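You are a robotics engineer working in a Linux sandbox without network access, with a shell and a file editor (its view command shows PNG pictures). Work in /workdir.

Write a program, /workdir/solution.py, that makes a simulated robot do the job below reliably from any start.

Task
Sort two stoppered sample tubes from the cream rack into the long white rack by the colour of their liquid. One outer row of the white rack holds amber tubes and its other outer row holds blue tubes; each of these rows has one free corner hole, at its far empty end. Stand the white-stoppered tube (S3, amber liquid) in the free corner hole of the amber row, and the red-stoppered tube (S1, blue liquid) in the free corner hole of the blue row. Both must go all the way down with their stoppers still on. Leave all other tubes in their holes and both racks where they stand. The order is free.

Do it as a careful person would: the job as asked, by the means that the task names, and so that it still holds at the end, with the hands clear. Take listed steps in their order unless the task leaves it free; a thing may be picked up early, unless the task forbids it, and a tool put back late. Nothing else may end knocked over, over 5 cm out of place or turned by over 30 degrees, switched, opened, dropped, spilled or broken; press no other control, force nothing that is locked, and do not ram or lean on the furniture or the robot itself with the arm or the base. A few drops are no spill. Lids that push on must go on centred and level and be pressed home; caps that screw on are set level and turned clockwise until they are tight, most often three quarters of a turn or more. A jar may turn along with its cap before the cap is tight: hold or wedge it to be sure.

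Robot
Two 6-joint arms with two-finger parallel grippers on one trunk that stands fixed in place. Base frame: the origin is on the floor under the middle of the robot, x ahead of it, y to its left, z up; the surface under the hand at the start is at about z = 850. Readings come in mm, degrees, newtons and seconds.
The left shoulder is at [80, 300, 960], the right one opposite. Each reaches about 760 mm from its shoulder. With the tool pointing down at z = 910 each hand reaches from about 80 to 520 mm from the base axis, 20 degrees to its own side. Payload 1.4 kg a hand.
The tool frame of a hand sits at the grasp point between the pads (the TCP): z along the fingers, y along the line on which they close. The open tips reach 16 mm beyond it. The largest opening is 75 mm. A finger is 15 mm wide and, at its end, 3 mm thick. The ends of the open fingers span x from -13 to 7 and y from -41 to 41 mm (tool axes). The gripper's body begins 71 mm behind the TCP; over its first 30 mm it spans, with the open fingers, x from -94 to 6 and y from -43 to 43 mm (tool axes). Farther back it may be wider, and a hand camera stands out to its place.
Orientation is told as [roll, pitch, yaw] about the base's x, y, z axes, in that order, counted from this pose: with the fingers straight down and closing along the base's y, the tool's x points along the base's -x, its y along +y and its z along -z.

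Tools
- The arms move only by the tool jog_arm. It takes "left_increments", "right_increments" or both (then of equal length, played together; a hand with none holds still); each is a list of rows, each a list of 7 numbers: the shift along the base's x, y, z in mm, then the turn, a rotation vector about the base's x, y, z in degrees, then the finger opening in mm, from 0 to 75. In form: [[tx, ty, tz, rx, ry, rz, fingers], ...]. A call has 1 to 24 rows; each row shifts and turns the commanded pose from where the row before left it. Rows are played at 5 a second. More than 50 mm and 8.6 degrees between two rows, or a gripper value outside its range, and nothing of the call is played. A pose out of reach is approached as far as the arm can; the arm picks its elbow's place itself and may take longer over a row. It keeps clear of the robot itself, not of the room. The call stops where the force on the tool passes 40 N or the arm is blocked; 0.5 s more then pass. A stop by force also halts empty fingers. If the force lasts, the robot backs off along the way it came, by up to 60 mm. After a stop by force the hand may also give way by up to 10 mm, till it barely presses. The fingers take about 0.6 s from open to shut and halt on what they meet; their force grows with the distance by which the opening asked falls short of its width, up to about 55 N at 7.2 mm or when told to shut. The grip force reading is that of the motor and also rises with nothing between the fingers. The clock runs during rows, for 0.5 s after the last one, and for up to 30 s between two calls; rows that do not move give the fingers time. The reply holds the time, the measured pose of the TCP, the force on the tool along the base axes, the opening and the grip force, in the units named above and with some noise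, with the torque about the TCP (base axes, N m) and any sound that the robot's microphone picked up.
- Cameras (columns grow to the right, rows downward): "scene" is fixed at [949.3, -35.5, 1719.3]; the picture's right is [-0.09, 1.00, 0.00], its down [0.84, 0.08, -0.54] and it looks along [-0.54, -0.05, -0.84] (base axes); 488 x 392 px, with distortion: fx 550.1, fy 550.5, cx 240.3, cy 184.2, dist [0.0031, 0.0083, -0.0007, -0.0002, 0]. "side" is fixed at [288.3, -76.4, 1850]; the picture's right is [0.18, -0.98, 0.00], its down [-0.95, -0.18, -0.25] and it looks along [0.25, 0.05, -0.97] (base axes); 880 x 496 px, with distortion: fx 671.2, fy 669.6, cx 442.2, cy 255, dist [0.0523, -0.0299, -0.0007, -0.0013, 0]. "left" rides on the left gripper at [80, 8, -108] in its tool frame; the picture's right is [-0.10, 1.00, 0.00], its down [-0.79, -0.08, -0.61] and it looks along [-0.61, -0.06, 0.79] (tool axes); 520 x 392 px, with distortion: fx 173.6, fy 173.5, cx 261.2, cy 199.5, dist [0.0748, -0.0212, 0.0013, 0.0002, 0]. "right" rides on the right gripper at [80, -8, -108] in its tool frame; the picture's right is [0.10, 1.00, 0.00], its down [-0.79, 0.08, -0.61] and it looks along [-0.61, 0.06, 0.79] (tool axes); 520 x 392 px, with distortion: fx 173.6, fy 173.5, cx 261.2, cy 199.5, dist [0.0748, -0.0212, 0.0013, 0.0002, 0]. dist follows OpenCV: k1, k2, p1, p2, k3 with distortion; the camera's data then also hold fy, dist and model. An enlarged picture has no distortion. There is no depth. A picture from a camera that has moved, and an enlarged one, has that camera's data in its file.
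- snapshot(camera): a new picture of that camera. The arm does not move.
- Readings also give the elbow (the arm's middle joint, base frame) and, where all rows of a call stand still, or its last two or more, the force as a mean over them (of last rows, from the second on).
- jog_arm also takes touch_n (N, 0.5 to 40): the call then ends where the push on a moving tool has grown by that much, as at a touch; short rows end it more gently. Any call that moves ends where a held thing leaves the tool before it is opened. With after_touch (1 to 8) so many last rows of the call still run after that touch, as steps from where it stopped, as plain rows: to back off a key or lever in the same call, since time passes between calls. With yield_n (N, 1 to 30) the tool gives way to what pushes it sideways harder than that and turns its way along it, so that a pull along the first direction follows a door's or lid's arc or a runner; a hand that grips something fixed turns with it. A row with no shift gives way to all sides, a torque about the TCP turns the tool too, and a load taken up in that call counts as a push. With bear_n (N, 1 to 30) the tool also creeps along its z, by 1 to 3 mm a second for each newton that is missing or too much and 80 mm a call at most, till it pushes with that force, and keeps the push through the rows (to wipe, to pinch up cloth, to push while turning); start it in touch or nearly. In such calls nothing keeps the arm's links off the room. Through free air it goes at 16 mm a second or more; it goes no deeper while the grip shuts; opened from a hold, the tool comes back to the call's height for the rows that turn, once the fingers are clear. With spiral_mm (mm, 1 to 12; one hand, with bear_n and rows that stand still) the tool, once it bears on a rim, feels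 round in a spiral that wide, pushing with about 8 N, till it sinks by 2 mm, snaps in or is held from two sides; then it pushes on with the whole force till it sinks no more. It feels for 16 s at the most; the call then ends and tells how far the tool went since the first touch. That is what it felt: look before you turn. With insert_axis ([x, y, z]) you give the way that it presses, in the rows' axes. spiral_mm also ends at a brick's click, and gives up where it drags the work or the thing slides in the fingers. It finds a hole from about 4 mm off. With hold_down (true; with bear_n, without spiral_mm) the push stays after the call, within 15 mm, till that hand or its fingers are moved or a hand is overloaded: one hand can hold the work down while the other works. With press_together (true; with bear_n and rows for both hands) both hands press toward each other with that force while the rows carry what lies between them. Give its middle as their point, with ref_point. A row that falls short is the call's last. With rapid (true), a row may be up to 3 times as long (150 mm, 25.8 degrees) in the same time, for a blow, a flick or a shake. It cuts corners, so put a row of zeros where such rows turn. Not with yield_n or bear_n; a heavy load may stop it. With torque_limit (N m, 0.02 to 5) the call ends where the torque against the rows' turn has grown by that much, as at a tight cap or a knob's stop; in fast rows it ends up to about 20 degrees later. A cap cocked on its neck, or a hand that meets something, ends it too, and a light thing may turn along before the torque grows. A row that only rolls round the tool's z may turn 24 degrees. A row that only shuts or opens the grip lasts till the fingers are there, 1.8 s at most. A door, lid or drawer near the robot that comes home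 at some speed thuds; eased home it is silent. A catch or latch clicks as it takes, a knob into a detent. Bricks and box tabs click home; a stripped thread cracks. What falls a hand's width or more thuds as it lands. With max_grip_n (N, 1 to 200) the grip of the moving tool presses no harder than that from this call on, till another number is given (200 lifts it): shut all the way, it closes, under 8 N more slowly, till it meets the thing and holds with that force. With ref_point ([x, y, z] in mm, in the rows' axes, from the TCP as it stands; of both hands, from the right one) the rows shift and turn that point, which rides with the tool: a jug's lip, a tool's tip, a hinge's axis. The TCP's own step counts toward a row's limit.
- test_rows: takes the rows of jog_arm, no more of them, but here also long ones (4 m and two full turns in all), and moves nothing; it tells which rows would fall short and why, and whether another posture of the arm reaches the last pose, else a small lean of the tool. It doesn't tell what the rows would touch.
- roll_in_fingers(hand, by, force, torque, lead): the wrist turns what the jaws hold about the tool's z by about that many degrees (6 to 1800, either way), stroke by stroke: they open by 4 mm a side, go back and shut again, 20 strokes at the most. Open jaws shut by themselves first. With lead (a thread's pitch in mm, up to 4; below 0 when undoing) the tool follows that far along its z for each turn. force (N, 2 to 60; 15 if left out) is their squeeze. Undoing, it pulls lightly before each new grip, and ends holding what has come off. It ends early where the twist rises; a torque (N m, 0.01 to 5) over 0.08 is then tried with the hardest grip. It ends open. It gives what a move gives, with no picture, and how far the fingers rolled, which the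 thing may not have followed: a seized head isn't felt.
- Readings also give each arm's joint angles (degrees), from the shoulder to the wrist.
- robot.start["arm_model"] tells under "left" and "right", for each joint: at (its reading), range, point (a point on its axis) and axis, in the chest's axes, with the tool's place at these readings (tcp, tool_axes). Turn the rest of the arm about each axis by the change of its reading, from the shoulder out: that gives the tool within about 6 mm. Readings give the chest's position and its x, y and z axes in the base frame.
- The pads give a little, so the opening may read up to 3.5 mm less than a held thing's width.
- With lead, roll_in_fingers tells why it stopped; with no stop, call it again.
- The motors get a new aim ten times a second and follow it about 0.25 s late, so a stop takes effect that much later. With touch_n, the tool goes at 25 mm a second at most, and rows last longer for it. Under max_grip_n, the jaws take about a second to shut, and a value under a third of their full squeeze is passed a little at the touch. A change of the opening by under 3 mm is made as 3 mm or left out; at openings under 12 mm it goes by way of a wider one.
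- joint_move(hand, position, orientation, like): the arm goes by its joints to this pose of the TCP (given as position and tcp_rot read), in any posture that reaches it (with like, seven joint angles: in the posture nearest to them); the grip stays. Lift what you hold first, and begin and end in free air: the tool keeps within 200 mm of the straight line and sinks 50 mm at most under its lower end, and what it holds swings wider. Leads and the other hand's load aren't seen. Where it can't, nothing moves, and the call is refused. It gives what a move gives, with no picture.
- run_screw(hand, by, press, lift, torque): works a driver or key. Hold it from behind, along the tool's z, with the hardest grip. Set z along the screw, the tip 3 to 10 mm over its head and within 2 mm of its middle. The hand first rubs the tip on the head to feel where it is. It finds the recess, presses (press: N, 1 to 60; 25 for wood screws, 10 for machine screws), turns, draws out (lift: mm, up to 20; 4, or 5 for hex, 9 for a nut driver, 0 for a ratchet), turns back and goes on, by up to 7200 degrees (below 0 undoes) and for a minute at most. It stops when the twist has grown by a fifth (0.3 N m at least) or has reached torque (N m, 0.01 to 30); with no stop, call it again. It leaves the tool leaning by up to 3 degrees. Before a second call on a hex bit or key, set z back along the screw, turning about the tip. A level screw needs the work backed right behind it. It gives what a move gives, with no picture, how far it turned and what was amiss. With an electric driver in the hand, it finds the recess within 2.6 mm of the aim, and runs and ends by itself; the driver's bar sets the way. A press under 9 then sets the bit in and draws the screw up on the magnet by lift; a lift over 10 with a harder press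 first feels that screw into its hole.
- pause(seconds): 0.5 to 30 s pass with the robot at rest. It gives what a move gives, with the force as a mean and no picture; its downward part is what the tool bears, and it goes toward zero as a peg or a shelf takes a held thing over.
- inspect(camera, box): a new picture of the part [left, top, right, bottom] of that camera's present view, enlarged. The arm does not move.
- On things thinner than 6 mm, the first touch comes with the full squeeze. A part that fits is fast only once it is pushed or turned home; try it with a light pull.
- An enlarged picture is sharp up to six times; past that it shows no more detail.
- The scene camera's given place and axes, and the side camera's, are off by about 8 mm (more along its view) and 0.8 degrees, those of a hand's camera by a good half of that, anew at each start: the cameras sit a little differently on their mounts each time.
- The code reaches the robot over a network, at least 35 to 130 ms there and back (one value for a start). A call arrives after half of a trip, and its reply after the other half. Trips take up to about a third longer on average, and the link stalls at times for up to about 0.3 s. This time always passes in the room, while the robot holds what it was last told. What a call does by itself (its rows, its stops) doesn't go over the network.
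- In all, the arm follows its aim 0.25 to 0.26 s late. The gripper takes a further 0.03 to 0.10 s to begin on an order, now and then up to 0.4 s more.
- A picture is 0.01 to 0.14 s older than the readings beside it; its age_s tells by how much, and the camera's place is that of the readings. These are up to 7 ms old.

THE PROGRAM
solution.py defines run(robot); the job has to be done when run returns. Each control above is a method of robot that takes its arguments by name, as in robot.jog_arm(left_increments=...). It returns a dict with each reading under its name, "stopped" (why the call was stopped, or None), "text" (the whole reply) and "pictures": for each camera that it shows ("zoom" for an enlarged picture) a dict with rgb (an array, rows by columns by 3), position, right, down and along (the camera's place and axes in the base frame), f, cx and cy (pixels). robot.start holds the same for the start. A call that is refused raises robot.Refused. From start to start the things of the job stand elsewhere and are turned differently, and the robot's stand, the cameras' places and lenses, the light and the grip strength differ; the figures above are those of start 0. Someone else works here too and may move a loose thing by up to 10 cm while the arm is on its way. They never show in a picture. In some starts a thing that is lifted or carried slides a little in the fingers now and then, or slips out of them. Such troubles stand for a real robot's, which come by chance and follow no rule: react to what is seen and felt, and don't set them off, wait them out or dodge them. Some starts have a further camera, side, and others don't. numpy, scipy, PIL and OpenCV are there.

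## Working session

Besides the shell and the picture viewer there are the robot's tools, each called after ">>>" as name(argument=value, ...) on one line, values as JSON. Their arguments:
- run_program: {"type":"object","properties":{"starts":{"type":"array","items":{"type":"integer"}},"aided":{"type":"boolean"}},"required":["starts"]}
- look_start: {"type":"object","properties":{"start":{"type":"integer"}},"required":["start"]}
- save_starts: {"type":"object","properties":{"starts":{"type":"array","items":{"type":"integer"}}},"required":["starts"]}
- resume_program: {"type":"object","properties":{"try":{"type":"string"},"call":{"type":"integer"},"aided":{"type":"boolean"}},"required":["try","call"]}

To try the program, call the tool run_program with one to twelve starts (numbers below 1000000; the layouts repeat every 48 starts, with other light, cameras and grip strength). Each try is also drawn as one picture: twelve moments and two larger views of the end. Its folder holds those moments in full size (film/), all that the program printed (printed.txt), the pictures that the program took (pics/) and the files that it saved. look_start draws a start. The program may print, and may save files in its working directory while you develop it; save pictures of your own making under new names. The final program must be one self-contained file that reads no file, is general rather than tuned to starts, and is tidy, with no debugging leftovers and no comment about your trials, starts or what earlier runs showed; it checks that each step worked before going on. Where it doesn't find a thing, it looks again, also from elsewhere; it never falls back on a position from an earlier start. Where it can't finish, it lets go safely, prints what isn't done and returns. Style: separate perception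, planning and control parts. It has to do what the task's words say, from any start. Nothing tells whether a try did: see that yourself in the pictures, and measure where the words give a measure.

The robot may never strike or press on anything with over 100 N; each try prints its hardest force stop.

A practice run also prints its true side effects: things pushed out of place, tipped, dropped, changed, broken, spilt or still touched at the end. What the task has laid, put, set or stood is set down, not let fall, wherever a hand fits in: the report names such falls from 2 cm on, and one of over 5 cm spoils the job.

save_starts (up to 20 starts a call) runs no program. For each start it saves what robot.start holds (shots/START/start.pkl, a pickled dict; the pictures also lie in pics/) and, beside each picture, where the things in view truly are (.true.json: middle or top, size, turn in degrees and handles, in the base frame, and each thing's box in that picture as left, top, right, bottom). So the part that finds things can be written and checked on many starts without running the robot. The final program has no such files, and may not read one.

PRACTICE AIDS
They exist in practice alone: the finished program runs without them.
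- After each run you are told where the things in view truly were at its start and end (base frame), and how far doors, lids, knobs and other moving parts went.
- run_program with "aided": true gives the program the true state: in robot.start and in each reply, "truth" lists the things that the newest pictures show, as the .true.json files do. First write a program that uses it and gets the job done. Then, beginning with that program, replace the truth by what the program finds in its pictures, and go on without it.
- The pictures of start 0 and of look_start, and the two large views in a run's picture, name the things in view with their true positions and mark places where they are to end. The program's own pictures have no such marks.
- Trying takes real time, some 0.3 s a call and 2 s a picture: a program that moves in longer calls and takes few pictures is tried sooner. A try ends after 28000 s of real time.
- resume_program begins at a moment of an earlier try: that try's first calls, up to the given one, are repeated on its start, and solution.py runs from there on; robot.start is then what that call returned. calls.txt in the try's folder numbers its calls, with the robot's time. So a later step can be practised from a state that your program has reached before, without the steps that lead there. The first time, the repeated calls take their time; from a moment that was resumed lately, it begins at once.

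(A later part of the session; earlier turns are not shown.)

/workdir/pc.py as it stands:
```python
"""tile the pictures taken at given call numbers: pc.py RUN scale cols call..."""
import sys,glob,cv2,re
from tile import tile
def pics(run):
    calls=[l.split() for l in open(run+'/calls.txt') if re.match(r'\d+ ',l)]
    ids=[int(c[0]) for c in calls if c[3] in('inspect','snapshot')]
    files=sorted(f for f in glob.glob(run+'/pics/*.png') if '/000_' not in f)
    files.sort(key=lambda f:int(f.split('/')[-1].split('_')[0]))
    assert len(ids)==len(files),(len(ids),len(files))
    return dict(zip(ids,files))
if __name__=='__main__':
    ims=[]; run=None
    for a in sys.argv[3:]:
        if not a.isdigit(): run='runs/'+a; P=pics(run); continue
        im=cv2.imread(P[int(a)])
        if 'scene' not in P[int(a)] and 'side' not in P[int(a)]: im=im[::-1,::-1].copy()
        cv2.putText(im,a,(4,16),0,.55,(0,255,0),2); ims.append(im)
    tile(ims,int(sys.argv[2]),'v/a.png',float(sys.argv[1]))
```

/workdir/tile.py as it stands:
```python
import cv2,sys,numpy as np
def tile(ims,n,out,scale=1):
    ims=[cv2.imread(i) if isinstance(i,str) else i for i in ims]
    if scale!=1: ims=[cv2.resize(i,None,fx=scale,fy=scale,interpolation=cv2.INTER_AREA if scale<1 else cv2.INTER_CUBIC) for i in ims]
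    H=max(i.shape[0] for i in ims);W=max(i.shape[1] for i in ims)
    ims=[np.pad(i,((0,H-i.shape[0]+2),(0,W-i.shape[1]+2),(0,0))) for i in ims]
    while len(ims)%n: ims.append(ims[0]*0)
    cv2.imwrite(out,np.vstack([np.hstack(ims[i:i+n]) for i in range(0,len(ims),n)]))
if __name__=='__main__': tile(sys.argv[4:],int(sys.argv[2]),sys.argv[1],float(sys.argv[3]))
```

>>> run_program(starts=[5,27,37,14,15,16,18,19,20,21,22,23])

```text
start 5: the program ran to its end; ended at 376 s after 334 calls; force stops 0; side effects: sample is still touched; picture: runs/054_start5/film.png
truly, at the start (base frame, mm): sample tube middle [611.0, 104.0, 905.0], turned -90.0 degrees; white rack back row hole 15 top [821.0, -256.0, 887.0], turned -90.0 degrees; sample tube middle [611.0, 156.0, 905.0], turned -90.0 degrees; white rack front row hole 1 top [755.0, -44.0, 887.0], turned -90.0 degrees; vortex mixer speed dial middle [578.0, 498.0, 883.0], turned to 0.0 degrees (shut 0.0, open 140.0); tube stopper middle [611.0, 156.0, 957.0], turned -90.0 degrees; glass test tube middle [636.0, 129.0, 905.0], turned -90.0 degrees; tube stopper middle [611.0, 104.0, 957.0], turned -90.0 degrees; vortex mixer mode dial middle [578.0, 553.0, 883.0], turned to 50.0 degrees (shut 0.0, open 100.0); cream tube rack middle [624.0, 90.0, 881.0], turned -90.0 degrees; glass test tube middle [636.0, 78.0, 905.0], turned -90.0 degrees; blank tube middle [611.0, 26.0, 905.0], turned -90.0 degrees; vortex mixer middle [665.0, 525.0, 893.0], turned -90.0 degrees; vortex mixer cup middle [677.0, 525.0, 951.0], slid to -0.0 (shut 0.0, open 3.0); glass test tube middle [757.0, -256.0, 937.0], turned -90.0 degrees; glass test tube middle [757.0, -241.0, 937.0], turned -90.0 degrees
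truly, at the end (base frame, mm): sample tube middle [807.0, -257.0, 1024.0], turned -116.0 degrees; white rack back row hole 15 top [821.0, -256.0, 887.0], turned -90.0 degrees; sample tube middle [756.0, -43.0, 937.0], turned -92.0 degrees; white rack front row hole 1 top [755.0, -44.0, 887.0], turned -90.0 degrees; tube stopper middle [807.0, -257.0, 1076.0], turned -116.0 degrees; glass test tube middle [757.0, -256.0, 937.0], turned -90.0 degrees; glass test tube middle [757.0, -241.0, 937.0], turned -90.0 degrees; glass test tube middle [757.0, -226.0, 937.0], turned -90.0 degrees; glass test tube middle [757.0, -211.0, 937.0], turned -90.0 degrees; glass test tube middle [756.0, -195.0, 937.0], turned -90.0 degrees; glass test tube middle [756.0, -180.0, 937.0], turned -90.0 degrees; glass test tube middle [756.0, -165.0, 937.0], turned -90.0 degrees; glass test tube middle [821.0, -149.0, 937.0], turned -90.0 degrees; glass test tube middle [821.0, -134.0, 937.0], turned -90.0 degrees; glass test tube middle [821.0, -119.0, 937.0], turned -90.0 degrees; white test tube rack middle [788.0, -141.0, 908.0], turned -90.0 degrees
truly, parts that move: vortex mixer speed dial turns from 0 (shut) to 140 (open) degrees: 0 at the start, 0 to 0 on the way, 0 at the end; vortex mixer mode dial turns from 0 (shut) to 100 (open) degrees: 50 at the start, 50 to 50 on the way, 50 at the end; vortex mixer cup slides from 0 (shut) to 3 (open) mm: -0 at the start, -0 to -0 on the way, -0 at the end; colorimeter power switch turns from -9 (shut) to 9 (open) degrees: -9 at the start, -9 to -9 on the way, -9 at the end; colorimeter filter dial turns from 0 (shut) to 110 (open) degrees: 0 at the start, 0 to 0 on the way, 0 at the end
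0: raise SystemError('blow-up?')
                                   ^^^^^^^^^^^^^^^^^^^^^^^^^^^^^
SystemError: blow-up?

start 27: the program ran to its end; ended at 387 s after 341 calls; force stops 0; side effects: sample is still touched; picture: runs/054_start27/film.png
truly, at the start (base frame, mm): sample tube middle [612.0, 204.0, 905.0], turned -90.0 degrees; white rack back row hole 15 top [822.0, -156.0, 887.0], turned -90.0 degrees; sample tube middle [612.0, 256.0, 905.0], turned -90.0 degrees; white rack front row hole 1 top [756.0, 56.0, 887.0], turned -90.0 degrees; tube stopper middle [612.0, 256.0, 957.0], turned -90.0 degrees; tube stopper middle [612.0, 204.0, 957.0], turned -90.0 degrees; glass test tube middle [637.0, 229.0, 905.0], turned -90.0 degrees; cream tube rack middle [625.0, 190.0, 881.0], turned -90.0 degrees; glass test tube middle [637.0, 178.0, 905.0], turned -90.0 degrees; blank tube middle [612.0, 126.0, 905.0], turned -90.0 degrees; vortex mixer speed dial middle [578.0, 598.0, 883.0], turned to 0.0 degrees (shut 0.0, open 140.0); controller power switch middle [637.0, -594.0, 913.0], turned to -9.0 degrees (shut -9.0, open 9.0); glass test tube middle [758.0, -156.0, 937.0], turned -90.0 degrees; lab beaker middle [780.0, 390.0, 897.0], turned -70.0 degrees; glass test tube middle [758.0, -141.0, 937.0], turned -90.0 degrees; vortex mixer mode dial middle [578.0, 653.0, 883.0], turned to 50.0 degrees (shut 0.0, open 100.0)
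truly, at the end (base frame, mm): sample tube middle [821.0, -157.0, 1016.0], turned -132.0 degrees; white rack back row hole 15 top [822.0, -156.0, 887.0], turned -90.0 degrees; sample tube middle [756.0, 57.0, 937.0], turned -75.0 degrees; white rack front row hole 1 top [756.0, 56.0, 887.0], turned -90.0 degrees; tube stopper middle [821.0, -156.0, 1068.0], turned -132.0 degrees; glass test tube middle [758.0, -156.0, 937.0], turned -90.0 degrees; glass test tube middle [758.0, -141.0, 937.0], turned -90.0 degrees; glass test tube middle [758.0, -126.0, 937.0], turned -90.0 degrees; glass test tube middle [758.0, -111.0, 937.0], turned -90.0 degrees; glass test tube middle [758.0, -95.0, 937.0], turned -90.0 degrees; glass test tube middle [757.0, -80.0, 937.0], turned -90.0 degrees; glass test tube middle [757.0, -65.0, 937.0], turned -90.0 degrees; glass test tube middle [822.0, -49.0, 937.0], turned -90.0 degrees; glass test tube middle [822.0, -34.0, 937.0], turned -90.0 degrees; glass test tube middle [822.0, -19.0, 937.0], turned -90.0 degrees; white test tube rack middle [789.0, -41.0, 908.0], turned -90.0 degrees
truly, parts that move: vortex mixer speed dial turns from 0 (shut) to 140 (open) degrees: 0 at the start, 0 to 0 on the way, 0 at the end; controller power switch turns from -9 (shut) to 9 (open) degrees: -9 at the start, -9 to -9 on the way, -9 at the end; vortex mixer mode dial turns from 0 (shut) to 100 (open) degrees: 50 at the start, 50 to 50 on the way, 50 at the end; vortex mixer cup slides from 0 (shut) to 3 (open) mm: -0 at the start, -0 to -0 on the way, -0 at the end; colorimeter filter dial turns from 0 (shut) to 110 (open) degrees: 0 at the start, 0 to 0 on the way, 0 at the end; controller test button slides from 0 (shut) to 2 (open)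 mm: -0 at the start, -0 to -0 on the way, -0 at the end
0: raise SystemError('blow-up?')
                                   ^^^^^^^^^^^^^^^^^^^^^^^^^^^^^
SystemError: blow-up?

start 37: the program ran to its end; ended at 476 s after 474 calls; force stops 0; side effects: none; picture: runs/054_start37/film.png
truly, at the start (base frame, mm): sample tube middle [608.0, 204.0, 905.0], turned -90.0 degrees; white rack back row hole 15 top [818.0, -156.0, 887.0], turned -90.0 degrees; sample tube middle [608.0, 256.0, 905.0], turned -90.0 degrees; white rack front row hole 1 top [752.0, 56.0, 887.0], turned -90.0 degrees; tube stopper middle [608.0, 256.0, 957.0], turned -90.0 degrees; tube stopper middle [608.0, 204.0, 957.0], turned -90.0 degrees; glass test tube middle [633.0, 229.0, 905.0], turned -90.0 degrees; cream tube rack middle [621.0, 190.0, 881.0], turned -90.0 degrees; glass test tube middle [633.0, 178.0, 905.0], turned -90.0 degrees; blank tube middle [608.0, 126.0, 905.0], turned -90.0 degrees; vortex mixer speed dial middle [578.0, 598.0, 883.0], turned to 0.0 degrees (shut 0.0, open 140.0); controller power switch middle [637.0, -594.0, 913.0], turned to -9.0 degrees (shut -9.0, open 9.0); glass test tube middle [754.0, -156.0, 937.0], turned -90.0 degrees; glass test tube middle [754.0, -141.0, 937.0], turned -90.0 degrees; vortex mixer mode dial middle [578.0, 653.0, 883.0], turned to 50.0 degrees (shut 0.0, open 100.0); lab beaker middle [780.0, 390.0, 897.0], turned -70.0 degrees
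truly, at the end (base frame, mm): sample tube middle [817.0, -157.0, 937.0], turned -126.0 degrees; white rack back row hole 15 top [818.0, -156.0, 887.0], turned -90.0 degrees; sample tube middle [753.0, 56.0, 937.0], turned -76.0 degrees; white rack front row hole 1 top [752.0, 56.0, 887.0], turned -90.0 degrees; vortex mixer speed dial middle [578.0, 598.0, 883.0], turned to 0.0 degrees (shut 0.0, open 140.0); vortex mixer mode dial middle [578.0, 653.0, 883.0], turned to 50.0 degrees (shut 0.0, open 100.0); controller power switch middle [637.0, -594.0, 913.0], turned to -9.0 degrees (shut -9.0, open 9.0); vortex mixer cup middle [677.0, 625.0, 951.0], slid to -0.0 (shut 0.0, open 3.0); vortex mixer middle [665.0, 625.0, 893.0], turned -90.0 degrees; colorimeter filter dial middle [614.0, 784.0, 921.0], turned to 0.0 degrees (shut 0.0, open 110.0); colorimeter power switch middle [579.0, 780.0, 881.0], turned to -9.0 degrees (shut -9.0, open 9.0); controller test button middle [635.0, -659.0, 909.0], slid to -0.0 (shut 0.0, open 2.0); glass test tube middle [754.0, -156.0, 937.0], turned -90.0 degrees; glass test tube middle [754.0, -141.0, 937.0], turned -90.0 degrees; glass test tube middle [754.0, -126.0, 937.0], turned -90.0 degrees; colorimeter read button middle [610.0, 839.0, 912.0], slid to -0.0 (shut 0.0, open 2.0)
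truly, parts that move: vortex mixer speed dial turns from 0 (shut) to 140 (open) degrees: 0 at the start, 0 to 0 on the way, 0 at the end; controller power switch turns from -9 (shut) to 9 (open) degrees: -9 at the start, -9 to -9 on the way, -9 at the end; vortex mixer mode dial turns from 0 (shut) to 100 (open) degrees: 50 at the start, 50 to 50 on the way, 50 at the end; vortex mixer cup slides from 0 (shut) to 3 (open) mm: -0 at the start, -0 to -0 on the way, -0 at the end; colorimeter filter dial turns from 0 (shut) to 110 (open) degrees: 0 at the start, 0 to 0 on the way, 0 at the end; colorimeter power switch turns from -9 (shut) to 9 (open) degrees: -9 at the start, -9 to -9 on the way, -9 at the end; controller test button slides from 0 (shut) to 2 (open) mm: -0 at the start, -0 to -0 on the way, -0 at the end; colorimeter read button slides from 0 (shut) to 2 (open) mm: -0 at the start, -0 to -0 on the way, -0 at the end
S1 (blue, red stopper) is in its hole
S3 (amber, white stopper) is in its hole

start 14: the program ran to its end; ended at 314 s after 318 calls; force stops 0; side effects: none; picture: runs/054_start14/film.png
truly, at the start (base frame, mm): sample tube middle [437.0, 261.0, 905.0], turned -90.0 degrees; white rack back row hole 15 top [647.0, -99.0, 887.0], turned -90.0 degrees; sample tube middle [437.0, 313.0, 905.0], turned -90.0 degrees; white rack front row hole 1 top [581.0, 113.0, 887.0], turned -90.0 degrees; tube stopper middle [437.0, 313.0, 957.0], turned -90.0 degrees; cream tube rack middle [450.0, 247.0, 881.0], turned -90.0 degrees; tube stopper middle [437.0, 261.0, 957.0], turned -90.0 degrees; glass test tube middle [462.0, 286.0, 905.0], turned -90.0 degrees; glass test tube middle [462.0, 235.0, 905.0], turned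 -90.0 degrees; blank tube middle [437.0, 183.0, 905.0], turned -90.0 degrees; glass test tube middle [583.0, -99.0, 937.0], turned -90.0 degrees; glass test tube middle [583.0, -84.0, 937.0], turned -90.0 degrees; glass test tube middle [583.0, -69.0, 937.0], turned -90.0 degrees; glass test tube middle [583.0, -54.0, 937.0], turned -90.0 degrees; glass test tube middle [582.0, -38.0, 937.0], turned -90.0 degrees; glass test tube middle [582.0, -23.0, 937.0], turned -90.0 degrees
truly, at the end (base frame, mm): sample tube middle [646.0, -99.0, 937.0], turned -126.0 degrees; white rack back row hole 15 top [647.0, -99.0, 887.0], turned -90.0 degrees; sample tube middle [581.0, 113.0, 937.0], turned -95.0 degrees; white rack front row hole 1 top [581.0, 113.0, 887.0], turned -90.0 degrees; tube stopper middle [645.0, -99.0, 989.0], turned -126.0 degrees; controller power switch middle [637.0, -594.0, 913.0], turned to -9.0 degrees (shut -9.0, open 9.0); glass test tube middle [583.0, -99.0, 937.0], turned -90.0 degrees; vortex mixer middle [665.0, 625.0, 893.0], turned -90.0 degrees; glass test tube middle [583.0, -84.0, 937.0], turned -90.0 degrees; glass test tube middle [462.0, 285.0, 905.0], turned -90.0 degrees; glass test tube middle [583.0, -69.0, 937.0], turned -90.0 degrees; glass test tube middle [583.0, -54.0, 937.0], turned -90.0 degrees; controller test button middle [635.0, -659.0, 909.0], slid to -0.0 (shut 0.0, open 2.0); glass test tube middle [582.0, -38.0, 937.0], turned -90.0 degrees; cream tube rack middle [450.0, 245.0, 881.0], turned -90.0 degrees; glass test tube middle [462.0, 232.0, 905.0], turned -90.0 degrees
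truly, parts that move: vortex mixer speed dial turns from 0 (shut) to 140 (open) degrees: 0 at the start, 0 to 0 on the way, 0 at the end; vortex mixer mode dial turns from 0 (shut) to 100 (open) degrees: 50 at the start, 50 to 50 on the way, 50 at the end; vortex mixer cup slides from 0 (shut) to 3 (open) mm: -0 at the start, -0 to -0 on the way, -0 at the end; controller power switch turns from -9 (shut) to 9 (open) degrees: -9 at the start, -9 to -9 on the way, -9 at the end; controller test button slides from 0 (shut) to 2 (open) mm: -0 at the start, -0 to -0 on the way, -0 at the end
S1 (blue, red stopper) is in its hole
S3 (amber, white stopper) is in its hole

start 15: the program ran to its end; ended at 319 s after 338 calls; force stops 0; side effects: none; picture: runs/054_start15/film.png
truly, at the start (base frame, mm): sample tube middle [437.0, 131.0, 905.0], turned -90.0 degrees; white rack back row hole 15 top [647.0, -229.0, 887.0], turned -90.0 degrees; sample tube middle [437.0, 183.0, 905.0], turned -90.0 degrees; white rack front row hole 1 top [581.0, -17.0, 887.0], turned -90.0 degrees; tube stopper middle [437.0, 183.0, 957.0], turned -90.0 degrees; glass test tube middle [462.0, 156.0, 905.0], turned -90.0 degrees; tube stopper middle [437.0, 131.0, 957.0], turned -90.0 degrees; cream tube rack middle [450.0, 117.0, 881.0], turned -90.0 degrees; glass test tube middle [462.0, 105.0, 905.0], turned -90.0 degrees; glass test tube middle [583.0, -229.0, 937.0], turned -90.0 degrees; glass test tube middle [583.0, -214.0, 937.0], turned -90.0 degrees; glass test tube middle [583.0, -199.0, 937.0], turned -90.0 degrees; glass test tube middle [583.0, -184.0, 937.0], turned -90.0 degrees; glass test tube middle [582.0, -168.0, 937.0], turned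 -90.0 degrees; glass test tube middle [582.0, -153.0, 937.0], turned -90.0 degrees; blank tube middle [437.0, 53.0, 905.0], turned -90.0 degrees
truly, at the end (base frame, mm): sample tube middle [647.0, -230.0, 937.0], turned -141.0 degrees; white rack back row hole 15 top [647.0, -229.0, 887.0], turned -90.0 degrees; sample tube middle [582.0, -17.0, 937.0], turned -125.0 degrees; white rack front row hole 1 top [581.0, -17.0, 887.0], turned -90.0 degrees; tube stopper middle [648.0, -231.0, 989.0], turned -141.0 degrees; glass test tube middle [583.0, -229.0, 937.0], turned -90.0 degrees; glass test tube middle [583.0, -214.0, 937.0], turned -90.0 degrees; glass test tube middle [583.0, -199.0, 937.0], turned -90.0 degrees; glass test tube middle [583.0, -184.0, 937.0], turned -90.0 degrees; vortex mixer speed dial middle [578.0, 598.0, 883.0], turned to 0.0 degrees (shut 0.0, open 140.0); glass test tube middle [583.0, -168.0, 937.0], turned -90.0 degrees; vortex mixer mode dial middle [578.0, 653.0, 883.0], turned to 50.0 degrees (shut 0.0, open 100.0); glass test tube middle [582.0, -153.0, 937.0], turned -90.0 degrees; glass test tube middle [582.0, -138.0, 937.0], turned -90.0 degrees; vortex mixer cup middle [677.0, 625.0, 951.0], slid to -0.0 (shut 0.0, open 3.0); controller power switch middle [637.0, -594.0, 913.0], turned to -9.0 degrees (shut -9.0, open 9.0)
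truly, parts that move: vortex mixer speed dial turns from 0 (shut) to 140 (open) degrees: 0 at the start, 0 to 0 on the way, 0 at the end; vortex mixer mode dial turns from 0 (shut) to 100 (open) degrees: 50 at the start, 50 to 50 on the way, 50 at the end; vortex mixer cup slides from 0 (shut) to 3 (open) mm: -0 at the start, -0 to -0 on the way, -0 at the end; controller power switch turns from -9 (shut) to 9 (open) degrees: -9 at the start, -9 to -9 on the way, -9 at the end
S1 (blue, red stopper) is in its hole
S3 (amber, white stopper) is in its hole

start 16: the program ran to its end; ended at 401 s after 427 calls; force stops 0; side effects: none; picture: runs/054_start16/film.png
truly, at the start (base frame, mm): sample tube middle [437.0, 281.0, 905.0], turned -90.0 degrees; white rack back row hole 15 top [647.0, -79.0, 887.0], turned -90.0 degrees; sample tube middle [437.0, 333.0, 905.0], turned -90.0 degrees; white rack front row hole 1 top [581.0, 133.0, 887.0], turned -90.0 degrees; cream tube rack middle [450.0, 267.0, 881.0], turned -90.0 degrees; tube stopper middle [437.0, 281.0, 957.0], turned -90.0 degrees; tube stopper middle [437.0, 333.0, 957.0], turned -90.0 degrees; glass test tube middle [462.0, 306.0, 905.0], turned -90.0 degrees; glass test tube middle [462.0, 255.0, 905.0], turned -90.0 degrees; blank tube middle [437.0, 203.0, 905.0], turned -90.0 degrees; glass test tube middle [583.0, -79.0, 937.0], turned -90.0 degrees; glass test tube middle [583.0, -64.0, 937.0], turned -90.0 degrees; glass test tube middle [583.0, -49.0, 937.0], turned -90.0 degrees; glass test tube middle [583.0, -34.0, 937.0], turned -90.0 degrees; glass test tube middle [582.0, -18.0, 937.0], turned -90.0 degrees; glass test tube middle [582.0, -3.0, 937.0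], turned -90.0 degrees
truly, at the end (base frame, mm): sample tube middle [647.0, -79.0, 937.0], turned -111.0 degrees; white rack back row hole 15 top [647.0, -79.0, 887.0], turned -90.0 degrees; sample tube middle [582.0, 132.0, 937.0], turned -108.0 degrees; white rack front row hole 1 top [581.0, 133.0, 887.0], turned -90.0 degrees; vortex mixer speed dial middle [578.0, 598.0, 883.0], turned to 0.0 degrees (shut 0.0, open 140.0); vortex mixer mode dial middle [578.0, 653.0, 883.0], turned to 50.0 degrees (shut 0.0, open 100.0); vortex mixer cup middle [677.0, 625.0, 951.0], slid to -0.0 (shut 0.0, open 3.0); controller power switch middle [637.0, -594.0, 913.0], turned to -9.0 degrees (shut -9.0, open 9.0); glass test tube middle [461.0, 307.0, 905.0], turned -90.0 degrees; tube stopper middle [648.0, -78.0, 989.0], turned -111.0 degrees; glass test tube middle [583.0, -79.0, 937.0], turned -90.0 degrees; vortex mixer middle [665.0, 625.0, 893.0], turned -90.0 degrees; colorimeter filter dial middle [614.0, 784.0, 921.0], turned to 0.0 degrees (shut 0.0, open 110.0); colorimeter power switch middle [579.0, 780.0, 881.0], turned to -9.0 degrees (shut -9.0, open 9.0); glass test tube middle [583.0, -64.0, 937.0], turned -90.0 degrees; glass test tube middle [583.0, -49.0, 937.0], turned -90.0 degrees
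truly, parts that move: vortex mixer speed dial turns from 0 (shut) to 140 (open) degrees: 0 at the start, 0 to 0 on the way, 0 at the end; vortex mixer mode dial turns from 0 (shut) to 100 (open) degrees: 50 at the start, 50 to 50 on the way, 50 at the end; vortex mixer cup slides from 0 (shut) to 3 (open) mm: -0 at the start, -0 to -0 on the way, -0 at the end; controller power switch turns from -9 (shut) to 9 (open) degrees: -9 at the start, -9 to -9 on the way, -9 at the end; colorimeter filter dial turns from 0 (shut) to 110 (open) degrees: 0 at the start, 0 to 0 on the way, 0 at the end; colorimeter power switch turns from -9 (shut) to 9 (open) degrees: -9 at the start, -9 to -9 on the way, -9 at the end
S1 (blue, red stopper) is in its hole
S3 (amber, white stopper) is in its hole

start 18: the program ran to its end; ended at 315 s after 279 calls; force stops 0; side effects: none; picture: runs/054_start18/film.png
truly, at the start (base frame, mm): sample tube middle [437.0, 133.0, 905.0], turned -90.0 degrees; white rack back row hole 15 top [647.0, -227.0, 887.0], turned -90.0 degrees; sample tube middle [437.0, 185.0, 905.0], turned -90.0 degrees; white rack front row hole 1 top [581.0, -15.0, 887.0], turned -90.0 degrees; tube stopper middle [437.0, 185.0, 957.0], turned -90.0 degrees; glass test tube middle [462.0, 158.0, 905.0], turned -90.0 degrees; tube stopper middle [437.0, 133.0, 957.0], turned -90.0 degrees; cream tube rack middle [450.0, 119.0, 881.0], turned -90.0 degrees; glass test tube middle [583.0, -227.0, 937.0], turned -90.0 degrees; vortex mixer speed dial middle [578.0, 398.0, 883.0], turned to 0.0 degrees (shut 0.0, open 140.0); glass test tube middle [462.0, 107.0, 905.0], turned -90.0 degrees; glass test tube middle [583.0, -212.0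, 937.0], turned -90.0 degrees; glass test tube middle [583.0, -197.0, 937.0], turned -90.0 degrees; glass test tube middle [583.0, -182.0, 937.0], turned -90.0 degrees; glass test tube middle [582.0, -166.0, 937.0], turned -90.0 degrees; vortex mixer mode dial middle [578.0, 453.0, 883.0], turned to 50.0 degrees (shut 0.0, open 100.0)
truly, at the end (base frame, mm): sample tube middle [646.0, -228.0, 937.0], turned -140.0 degrees; white rack back row hole 15 top [647.0, -227.0, 887.0], turned -90.0 degrees; sample tube middle [582.0, -14.0, 937.0], turned -88.0 degrees; white rack front row hole 1 top [581.0, -15.0, 887.0], turned -90.0 degrees; tube stopper middle [646.0, -229.0, 989.0], turned -140.0 degrees; glass test tube middle [583.0, -227.0, 937.0], turned -90.0 degrees; glass test tube middle [583.0, -212.0, 937.0], turned -90.0 degrees; glass test tube middle [583.0, -197.0, 937.0], turned -90.0 degrees; glass test tube middle [583.0, -182.0, 937.0], turned -90.0 degrees; glass test tube middle [582.0, -166.0, 937.0], turned -90.0 degrees; glass test tube middle [582.0, -151.0, 937.0], turned -90.0 degrees; colorimeter filter dial middle [614.0, 584.0, 921.0], turned to 0.0 degrees (shut 0.0, open 110.0); colorimeter power switch middle [579.0, 580.0, 881.0], turned to -9.0 degrees (shut -9.0, open 9.0); glass test tube middle [582.0, -136.0, 937.0], turned -90.0 degrees; colorimeter read button middle [610.0, 639.0, 912.0], slid to -0.0 (shut 0.0, open 2.0); colorimeter zero button middle [610.0, 677.0, 912.0], slid to -0.0 (shut 0.0, open 2.0)
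truly, parts that move: vortex mixer speed dial turns from 0 (shut) to 140 (open) degrees: 0 at the start, 0 to 0 on the way, 0 at the end; vortex mixer mode dial turns from 0 (shut) to 100 (open) degrees: 50 at the start, 50 to 50 on the way, 50 at the end; vortex mixer cup slides from 0 (shut) to 3 (open) mm: -0 at the start, -0 to -0 on the way, -0 at the end; colorimeter filter dial turns from 0 (shut) to 110 (open) degrees: 0 at the start, 0 to 0 on the way, 0 at the end; colorimeter power switch turns from -9 (shut) to 9 (open) degrees: -9 at the start, -9 to -9 on the way, -9 at the end; colorimeter read button slides from 0 (shut) to 2 (open) mm: -0 at the start, -0 to -0 on the way, -0 at the end; colorimeter zero button slides from 0 (shut) to 2 (open) mm: -0 at the start, -0 to -0 on the way, -0 at the end
S1 (blue, red stopper) is in its hole
S3 (amber, white stopper) is in its hole

start 19: the program ran to its end; ended at 652 s after 901 calls; force stops 0; side effects: sample is still touched; sample/cap is still touched; picture: runs/054_start19/film.png
truly, at the start (base frame, mm): sample tube middle [454.0, 204.0, 905.0], turned -90.0 degrees; white rack back row hole 15 top [664.0, -156.0, 887.0], turned -90.0 degrees; sample tube middle [454.0, 256.0, 905.0], turned -90.0 degrees; white rack front row hole 1 top [598.0, 56.0, 887.0], turned -90.0 degrees; tube stopper middle [454.0, 256.0, 957.0], turned -90.0 degrees; glass test tube middle [479.0, 229.0, 905.0], turned -90.0 degrees; tube stopper middle [454.0, 204.0, 957.0], turned -90.0 degrees; cream tube rack middle [467.0, 190.0, 881.0], turned -90.0 degrees; glass test tube middle [479.0, 178.0, 905.0], turned -90.0 degrees; blank tube middle [454.0, 126.0, 905.0], turned -90.0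 degrees; glass test tube middle [600.0, -156.0, 937.0], turned -90.0 degrees; glass test tube middle [600.0, -141.0, 937.0], turned -90.0 degrees; glass test tube middle [600.0, -126.0, 937.0], turned -90.0 degrees; glass test tube middle [600.0, -111.0, 937.0], turned -90.0 degrees; glass test tube middle [599.0, -95.0, 937.0], turned -90.0 degrees; glass test tube middle [599.0, -80.0, 937.0], turned -90.0 degrees
truly, at the end (base frame, mm): sample tube middle [455.0, 199.0, 905.0], turned -89.0 degrees; white rack back row hole 15 top [664.0, -156.0, 887.0], turned -90.0 degrees; sample tube middle [598.0, 57.0, 961.0], turned -95.0 degrees; white rack front row hole 1 top [598.0, 56.0, 887.0], turned -90.0 degrees; tube stopper middle [599.0, 57.0, 1013.0], turned -95.0 degrees; glass test tube middle [664.0, 57.0, 937.0], turned -90.0 degrees; glass test tube middle [664.0, 42.0, 937.0], turned -90.0 degrees; glass test tube middle [664.0, 27.0, 937.0], turned -90.0 degrees; glass test tube middle [664.0, 11.0, 937.0], turned -90.0 degrees; glass test tube middle [664.0, -4.0, 937.0], turned -90.0 degrees; glass test tube middle [664.0, -19.0, 937.0], turned -90.0 degrees; glass test tube middle [664.0, -34.0, 937.0], turned -90.0 degrees; glass test tube middle [599.0, -65.0, 937.0], turned -90.0 degrees; glass test tube middle [664.0, -49.0, 937.0], turned -90.0 degrees; glass test tube middle [599.0, -80.0, 937.0], turned -90.0 degrees; white test tube rack middle [631.0, -41.0, 908.0], turned -90.0 degrees
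truly, parts that move: vortex mixer speed dial turns from 0 (shut) to 140 (open) degrees: 0 at the start, 0 to 0 on the way, 0 at the end; vortex mixer mode dial turns from 0 (shut) to 100 (open) degrees: 50 at the start, 50 to 50 on the way, 50 at the end; controller power switch turns from -9 (shut) to 9 (open) degrees: -9 at the start, -9 to -9 on the way, -9 at the end
the tube sticks in its hole
the tube sticks in its hole
0: raise SystemError('blow-up?')
                                   ^^^^^^^^^^^^^^^^^^^^^^^^^^^^^
SystemError: blow-up?

start 20: the program ran to its end; ended at 402 s after 336 calls; force stops 0; side effects: sample is still touched; sample/cap is still touched; picture: runs/054_start20/film.png
truly, at the start (base frame, mm): sample tube middle [437.0, 136.0, 905.0], turned -90.0 degrees; white rack back row hole 15 top [647.0, -225.0, 887.0], turned -90.0 degrees; sample tube middle [437.0, 188.0, 905.0], turned -90.0 degrees; white rack front row hole 1 top [581.0, -13.0, 887.0], turned -90.0 degrees; tube stopper middle [437.0, 188.0, 957.0], turned -90.0 degrees; glass test tube middle [462.0, 161.0, 905.0], turned -90.0 degrees; tube stopper middle [437.0, 136.0, 957.0], turned -90.0 degrees; cream tube rack middle [450.0, 122.0, 881.0], turned -90.0 degrees; glass test tube middle [462.0, 110.0, 905.0], turned -90.0 degrees; glass test tube middle [583.0, -225.0, 937.0], turned -90.0 degrees; glass test tube middle [583.0, -210.0, 937.0], turned -90.0 degrees; glass test tube middle [583.0, -195.0, 937.0], turned -90.0 degrees; glass test tube middle [583.0, -180.0, 937.0], turned -90.0 degrees; glass test tube middle [582.0, -164.0, 937.0], turned -90.0 degrees; blank tube middle [437.0, 58.0, 905.0], turned -90.0 degrees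; glass test tube middle [582.0, -149.0, 937.0], turned -90.0 degrees
truly, at the end (base frame, mm): sample tube middle [447.0, 120.0, 905.0], turned -89.0 degrees; white rack back row hole 15 top [647.0, -225.0, 887.0], turned -90.0 degrees; sample tube middle [582.0, -13.0, 937.0], turned -129.0 degrees; white rack front row hole 1 top [581.0, -13.0, 887.0], turned -90.0 degrees; tube stopper middle [449.0, 121.0, 957.0], turned -89.0 degrees; glass test tube middle [472.0, 146.0, 905.0], turned -89.0 degrees; glass test tube middle [473.0, 94.0, 905.0], turned -89.0 degrees; cream tube rack middle [459.0, 108.0, 881.0], turned -89.0 degrees; blank tube middle [448.0, 42.0, 905.0], turned -89.0 degrees; tube stopper middle [583.0, -14.0, 989.0], turned -129.0 degrees; glass test tube middle [647.0, -12.0, 937.0], turned -90.0 degrees; glass test tube middle [647.0, -27.0, 937.0], turned -90.0 degrees; glass test tube middle [647.0, -42.0, 937.0], turned -90.0 degrees; glass test tube middle [647.0, -58.0, 937.0], turned -90.0 degrees; glass test tube middle [647.0, -73.0, 937.0], turned -90.0 degrees; glass test tube middle [582.0, -134.0, 937.0], turned -90.0 degrees
truly, parts that move: vortex mixer speed dial turns from 0 (shut) to 140 (open) degrees: 0 at the start, 0 to 0 on the way, 0 at the end; vortex mixer mode dial turns from 0 (shut) to 100 (open) degrees: 50 at the start, 50 to 50 on the way, 50 at the end; vortex mixer cup slides from 0 (shut) to 3 (open) mm: -0 at the start, -0 to -0 on the way, -0 at the end; controller power switch turns from -9 (shut) to 9 (open) degrees: -9 at the start, -9 to -9 on the way, -9 at the end
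the fingers don't close lightly on the glass
0: raise SystemError('blow-up?')
                                   ^^^^^^^^^^^^^^^^^^^^^^^^^^^^^
SystemError: blow-up?

start 21: the program ran to its end; ended at 305 s after 303 calls; force stops 0; side effects: sample is still touched; picture: runs/054_start21/film.png
truly, at the start (base frame, mm): sample tube middle [395.0, 204.0, 905.0], turned -90.0 degrees; white rack back row hole 15 top [604.0, -156.0, 887.0], turned -90.0 degrees; sample tube middle [395.0, 256.0, 905.0], turned -90.0 degrees; white rack front row hole 1 top [538.0, 56.0, 887.0], turned -90.0 degrees; glass test tube middle [420.0, 229.0, 905.0], turned -90.0 degrees; tube stopper middle [395.0, 256.0, 957.0], turned -90.0 degrees; cream tube rack middle [408.0, 190.0, 881.0], turned -90.0 degrees; glass test tube middle [420.0, 178.0, 905.0], turned -90.0 degrees; tube stopper middle [395.0, 204.0, 957.0], turned -90.0 degrees; glass test tube middle [540.0, -156.0, 937.0], turned -90.0 degrees; blank tube middle [395.0, 126.0, 905.0], turned -90.0 degrees; glass test tube middle [540.0, -141.0, 937.0], turned -90.0 degrees; glass test tube middle [540.0, -126.0, 937.0], turned -90.0 degrees; glass test tube middle [540.0, -111.0, 937.0], turned -90.0 degrees; glass test tube middle [539.0, -95.0, 937.0], turned -90.0 degrees; glass test tube middle [539.0, -80.0, 937.0], turned -90.0 degrees
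truly, at the end (base frame, mm): sample tube middle [604.0, -156.0, 977.0], turned -124.0 degrees; white rack back row hole 15 top [604.0, -156.0, 887.0], turned -90.0 degrees; sample tube middle [537.0, 56.0, 937.0], turned -93.0 degrees; white rack front row hole 1 top [538.0, 56.0, 887.0], turned -90.0 degrees; tube stopper middle [604.0, -156.0, 1029.0], turned -124.0 degrees; glass test tube middle [540.0, -156.0, 937.0], turned -90.0 degrees; glass test tube middle [540.0, -141.0, 937.0], turned -90.0 degrees; glass test tube middle [540.0, -126.0, 937.0], turned -90.0 degrees; glass test tube middle [540.0, -111.0, 937.0], turned -90.0 degrees; glass test tube middle [539.0, -95.0, 937.0], turned -90.0 degrees; glass test tube middle [539.0, -80.0, 937.0], turned -90.0 degrees; glass test tube middle [539.0, -65.0, 937.0], turned -90.0 degrees; glass test tube middle [604.0, -49.0, 937.0], turned -90.0 degrees; glass test tube middle [604.0, -34.0, 937.0], turned -90.0 degrees; glass test tube middle [604.0, -19.0, 937.0], turned -90.0 degrees; white test tube rack middle [571.0, -41.0, 908.0], turned -90.0 degrees
truly, parts that move: controller power switch turns from -9 (shut) to 9 (open) degrees: -9 at the start, -9 to -9 on the way, -9 at the end; vortex mixer cup slides from 0 (shut) to 3 (open) mm: -0 at the start, -0 to -0 on the way, -0 at the end; vortex mixer speed dial turns from 0 (shut) to 140 (open) degrees: 0 at the start, 0 to 0 on the way, 0 at the end; vortex mixer mode dial turns from 0 (shut) to 100 (open) degrees: 50 at the start, 50 to 50 on the way, 50 at the end
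0: raise SystemError('blow-up?')
                                   ^^^^^^^^^^^^^^^^^^^^^^^^^^^^^
SystemError: blow-up?

start 22: the program ran to its end; ended at 307 s after 308 calls; force stops 0; side effects: none; picture: runs/054_start22/film.png
truly, at the start (base frame, mm): sample tube middle [437.0, 146.0, 905.0], turned -90.0 degrees; white rack back row hole 15 top [647.0, -214.0, 887.0], turned -90.0 degrees; sample tube middle [437.0, 198.0, 905.0], turned -90.0 degrees; white rack front row hole 1 top [581.0, -2.0, 887.0], turned -90.0 degrees; tube stopper middle [437.0, 198.0, 957.0], turned -90.0 degrees; glass test tube middle [462.0, 171.0, 905.0], turned -90.0 degrees; tube stopper middle [437.0, 146.0, 957.0], turned -90.0 degrees; cream tube rack middle [450.0, 132.0, 881.0], turned -90.0 degrees; glass test tube middle [462.0, 120.0, 905.0], turned -90.0 degrees; glass test tube middle [583.0, -214.0, 937.0], turned -90.0 degrees; glass test tube middle [583.0, -199.0, 937.0], turned -90.0 degrees; glass test tube middle [583.0, -184.0, 937.0], turned -90.0 degrees; glass test tube middle [583.0, -169.0, 937.0], turned -90.0 degrees; blank tube middle [437.0, 68.0, 905.0], turned -90.0 degrees; glass test tube middle [582.0, -153.0, 937.0], turned -90.0 degrees; glass test tube middle [582.0, -138.0, 937.0], turned -90.0 degrees
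truly, at the end (base frame, mm): sample tube middle [646.0, -214.0, 937.0], turned -123.0 degrees; white rack back row hole 15 top [647.0, -214.0, 887.0], turned -90.0 degrees; sample tube middle [580.0, -2.0, 937.0], turned -128.0 degrees; white rack front row hole 1 top [581.0, -2.0, 887.0], turned -90.0 degrees; tube stopper middle [645.0, -214.0, 989.0], turned -123.0 degrees; glass test tube middle [583.0, -214.0, 937.0], turned -90.0 degrees; glass test tube middle [583.0, -199.0, 937.0], turned -90.0 degrees; glass test tube middle [583.0, -184.0, 937.0], turned -90.0 degrees; glass test tube middle [583.0, -169.0, 937.0], turned -90.0 degrees; tube stopper middle [580.0, -3.0, 989.0], turned -128.0 degrees; glass test tube middle [582.0, -153.0, 937.0], turned -90.0 degrees; glass test tube middle [582.0, -138.0, 937.0], turned -90.0 degrees; glass test tube middle [582.0, -123.0, 937.0], turned -90.0 degrees; glass test tube middle [647.0, -107.0, 937.0], turned -90.0 degrees; glass test tube middle [647.0, -92.0, 937.0], turned -90.0 degrees; glass test tube middle [647.0, -77.0, 937.0], turned -90.0 degrees
truly, parts that move: vortex mixer speed dial turns from 0 (shut) to 140 (open) degrees: 0 at the start, 0 to 0 on the way, 0 at the end; vortex mixer mode dial turns from 0 (shut) to 100 (open) degrees: 50 at the start, 50 to 50 on the way, 50 at the end; controller power switch turns from -9 (shut) to 9 (open) degrees: -9 at the start, -9 to -9 on the way, -9 at the end; vortex mixer cup slides from 0 (shut) to 3 (open) mm: -0 at the start, -0 to -0 on the way, -0 at the end
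0: raise SystemError('blow-up?')
                                   ^^^^^^^^^^^^^^^^^^^^^^^^^^^^^
SystemError: blow-up?

start 23: the program ran to its end; ended at 286 s after 283 calls; force stops 0; side effects: spilled 31 ml or g; sample is still touched; something was spilt; picture: runs/054_start23/film.png
truly, at the start (base frame, mm): sample tube middle [432.0, 254.0, 905.0], turned -90.0 degrees; white rack back row hole 15 top [642.0, -106.0, 887.0], turned -90.0 degrees; sample tube middle [432.0, 306.0, 905.0], turned -90.0 degrees; white rack front row hole 1 top [576.0, 106.0, 887.0], turned -90.0 degrees; tube stopper middle [432.0, 306.0, 957.0], turned -90.0 degrees; cream tube rack middle [445.0, 240.0, 881.0], turned -90.0 degrees; glass test tube middle [457.0, 279.0, 905.0], turned -90.0 degrees; tube stopper middle [432.0, 254.0, 957.0], turned -90.0 degrees; glass test tube middle [457.0, 228.0, 905.0], turned -90.0 degrees; blank tube middle [432.0, 176.0, 905.0], turned -90.0 degrees; glass test tube middle [578.0, -106.0, 937.0], turned -90.0 degrees; glass test tube middle [578.0, -91.0, 937.0], turned -90.0 degrees; glass test tube middle [578.0, -76.0, 937.0], turned -90.0 degrees; glass test tube middle [578.0, -61.0, 937.0], turned -90.0 degrees; glass test tube middle [577.0, -45.0, 937.0], turned -90.0 degrees; glass test tube middle [577.0, -30.0, 937.0], turned -90.0 degrees
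truly, at the end (base frame, mm): sample tube middle [642.0, -106.0, 963.0], turned -112.0 degrees; white rack back row hole 15 top [642.0, -106.0, 887.0], turned -90.0 degrees; sample tube middle [577.0, 106.0, 937.0], turned -96.0 degrees; white rack front row hole 1 top [576.0, 106.0, 887.0], turned -90.0 degrees; tube stopper middle [641.0, -106.0, 1015.0], turned -112.0 degrees; glass test tube middle [576.0, -105.0, 938.0], turned -72.0 degrees; glass test tube middle [577.0, -92.0, 938.0], turned -108.0 degrees; glass test tube middle [577.0, -78.0, 937.0], turned -108.0 degrees; glass test tube middle [577.0, -62.0, 938.0], turned -108.0 degrees; glass test tube middle [576.0, -48.0, 937.0], turned -72.0 degrees; glass test tube middle [577.0, -32.0, 937.0], turned -108.0 degrees; glass test tube middle [576.0, -15.0, 937.0], turned -71.0 degrees; glass test tube middle [641.0, 1.0, 937.0], turned -71.0 degrees; tube stopper middle [578.0, 106.0, 989.0], turned -96.0 degrees; glass test tube middle [642.0, 19.0, 938.0], turned -71.0 degrees; glass test tube middle [641.0, 27.0, 937.0], turned -107.0 degrees
truly, parts that move: controller power switch turns from -9 (shut) to 9 (open) degrees: -9 at the start, -9 to -9 on the way, -9 at the end; vortex mixer speed dial turns from 0 (shut) to 140 (open) degrees: 0 at the start, 0 to 0 on the way, 0 at the end; vortex mixer mode dial turns from 0 (shut) to 100 (open) degrees: 50 at the start, 50 to 50 on the way, 50 at the end; controller test button slides from 0 (shut) to 2 (open) mm: -0 at the start, -0 to -0 on the way, -0 at the end
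0: raise SystemError('blow-up?')
                                   ^^^^^^^^^^^^^^^^^^^^^^^^^^^^^
SystemError: blow-up?
```

```bash
cd /workdir; grep SLOW runs/054_*/log.txt | cut -c1-60; grep -v "  tube" runs/054_start23/log.txt | awk '/>> place/{n++} n>=2' | cut -c1-190 | head -60
```

```text
runs/054_start15/log.txt:[312] SLOW 27.651129007339478
runs/054_start16/log.txt:[350] SLOW 47.473509788513184
runs/054_start19/log.txt:[229] SLOW 35.008493185043335
runs/054_start20/log.txt:[254] SLOW 45.892268657684326
runs/054_start20/log.txt:[336] SLOW 45.97159743309021
runs/054_start21/log.txt:[217] SLOW 44.52928566932678
runs/054_start21/log.txt:[303] SLOW 40.12240123748779
runs/054_start22/log.txt:[226] SLOW 41.96046495437622
runs/054_start22/log.txt:[308] SLOW 38.41152763366699
runs/054_start23/log.txt:[279] SLOW 84.31368851661682
runs/054_start23/log.txt:[283] SLOW 50.03838229179382
runs/054_start27/log.txt:[263] SLOW 40.259804248809814
runs/054_start27/log.txt:[341] SLOW 71.18368673324585
runs/054_start37/log.txt:[348] SLOW 37.31120276451111
runs/054_start5/log.txt:[255] SLOW 43.188076972961426
runs/054_start5/log.txt:[334] SLOW 57.90544128417969
[198] >> place
[202] r white [0.6, 0.75] tip [-194.1 -57.7 78.5] lean [31.1 7.8] lead [-2. -1.1 4.3] w 11.9 spare 24 place [607.3 -1.1 859.3] tilt [-1.7 2.3 0.]
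[205] held 66.8 [-5.9 -5.2 82.4] z 1114 11.9 10.0
[209] l white [0.69, 0.85] grip pt [-169.8 117.3 212.6] pitch 55.5 lead [2.5 -3.1 -3.8] w 25.8 spare 23 place [606.9 1.1 846.7] tilt [0.2 -0.2 0.]
[209] placing right 7 p67 a0 now 67 spare 82 rel 15
[209] >> align
[211] r white [0.76] tip [-69.3 -25.8 66.8] lean [10.9 3.3] lead [0.7 1.4 -8.5] w 11.9 spare 46 
[213] held 66.7 [-5.8 -5.1 82.5] z 1114 11.9 9.7
[215] r white [0.72] tip [3.7 -1.2 46.5] lean [0.7 0.2] lead [0.2 1.5 -9.4] w 11.9 spare 58 
[217] r white [0.67] tip [-1.9 -0.5 34.3] lean [0.4 0.2] lead [-3.3 1.3 5.6] w 11.9 spare 69 
[219] r white [0.63] tip [-0.6 -0.1 26.1] lean [-0.3 0.1] lead [0.3 0.3 -9.5] w 11.9 spare 75 
[219] << align None
[219] placing right 7 p67 a0 now 67 spare 82 rel 15
[226] M -6.0 g dz -6.1 z 20.3 off [-0.9 -0.4] g [-0.4 -0.2] tip [-0.9 -0.5] aim [0 0] in [-5.9 -5.3 82.3] sp 76 [73. 88.] [59 65]
[230] M -6.0 g dz -6.2 z 13.9 off [0.2 0.6] g [0.5 0.6] tip [0.2 0.5] aim [0 0] in [-5.9 -5.2 82.3] sp 80 [65. 87.] [59 66]
[234] M -6.0 g dz -4.2 z 9.5 off [0.5 -0.5] g [0.5 -0.4] tip [0.5 -0.5] aim [0 0] in [-5.9 -5.2 82.3] sp 82 [69. 88.] [63 66]
[238] M -4.3 g dz -5.9 z 3.5 off [0.5 -0.2] g [0.4 0.] tip [0.6 -0.2] aim [0 0] in [-5.9 -5.3 82.4] sp 86 [67. 89.] [64 65]
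[242] M -1.9 g dz 0.4 z 3.4 off [0.2 0.1] g [0.5 0.3] tip [0.2 0.1] aim [0 0] in [-6.1 -5.4 82.2] sp 86 [64. 88.] [63 65]
[242] << hover None
[246] M -4.1 g dz -6.4 z -2.2 off [0.5 0.2] g [0.5 0.3] tip [0.3 0.1] aim [0. 0.] in [-5.9 -5.3 82.3] sp 89 [63. 87.] [64 64]
[250] M -2.2 g dz -1.9 z -4.8 off [-0.4 -0.2] g [-0.3 0.] tip [-0.5 -0.2] aim [0. 0.] in [-6. -5.3 82.3] sp 90 [68. 89.] [65 65]
[254] M -2.2 g dz -2.5 z -6.9 off [-0.4 -0.2] g [-0.1 0.1] tip [-0.7 -0.2] aim [0. 0.] in [-5.9 -5.2 82.3] sp 91 [73. 89.] [65 65]
[258] M -2.2 g dz -2.2 z -8.9 off [-0. -0.] g [0. 0.1] tip [-0.3 -0.] aim [0. 0.] in [-6. -5.2 82.3] sp 92 [75. 88.] [65 64]
[258] << descend True
[262] M -6.0 g dz -4.7 z -14.0 off [0.2 0.2] g [0.1 0.3] tip [-0.2 0.3] aim [0. 0.] in [-5.9 -5.2 82.3] sp 95 [74. 90.] [68 65]
[266] M -6.0 g dz -6.7 z -20.5 off [0.3 0.2] g [0.2 0.3] tip [-0.2 0.2] aim [0. 0.] in [-5.9 -5.1 82.2] sp 98 [78. 85.] [81 65]
[270] M -6.0 g dz -4.8 z -25.1 off [0.8 0.] g [0.6 0.1] tip [0.2 0.] aim [0. 0.] in [-6.1 -5.3 82.2] sp 100 [75. 86.] [80 64]
[274] M -6.0 g dz -5.9 z -31.1 off [-0.6 0.6] g [-0.4 0.8] tip [-1.4 0.5] aim [0. 0.] in [-6. -5.2 82.2] sp 102 [78. 85.] [76 64]
[278] M -3.8 g dz -4.4 z -35.3 off [0.2 -0.5] g [0.1 -0.3] tip [-0.7 -0.6] aim [0. 0.] in [-6. -5.2 82.2] sp 104 [75. 83.] [76 64]
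[279] SLOW 84.31368851661682
[282] M -2.2 g dz -2.8 z -38.0 off [-0.5 0.1] g [-0.5 0.3] tip [-1.4 -0.1] aim [0. 0.] in [-6. -5.3 82.2] sp 106 [54. 85.] [66 54]
[283] SLOW 50.03838229179382
[283]  return self.follow(self.zoom(points) if len(points) else self.snapshot(), rack, least)
 ~~~~~~~~~^^^^^^^^
 File "solution.py", line 1105, in zoom
 return self.take_in(enlarge(self.robot, self.side, self.lens, points, margin))
 ~~~~~~~^^^^^^^^^^^^^^^^^^^^^^^^^^^^^^^^^^^^^^^^^^^^^^^^^^
 File "solution.py", line 659, in enlarge
 return View(robot.inspect(camera=camera, box=box)["pictures"]["zoom"])
 ~~~~~~~~~~~~~^^^^^^^^^^^^^^^^^^^^^^^^
 File "solution.py", line 1779, in call
 if len(BAD)>1 or CALLS[0]>900: raise SystemError('blow-up?')
 ^^^^^^^^^^^^^^^^^^^^^^^^^^^^^
SystemError: blow-up?

[283] real 933
```

```bash
cd /workdir && sed -n '/^27[0-9] /p;/^28[0-9] /p' runs/054_start23/calls.txt | tr '\n' ';'; python pc.py 0.8 3 054_start23 273 277 281 274 278 282
```

```text
270 276.9 s inspect;271 279.7 s jog_arm;272 279.8 s inspect;273 279.9 s inspect;274 280.1 s inspect;275 282.2 s jog_arm;276 282.3 s inspect;277 282.4 s inspect;278 282.6 s inspect;279 284.3 s jog_arm;280 284.4 s inspect;281 284.6 s inspect;282 284.7 s inspect;283 286.4 s jog_arm;
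```

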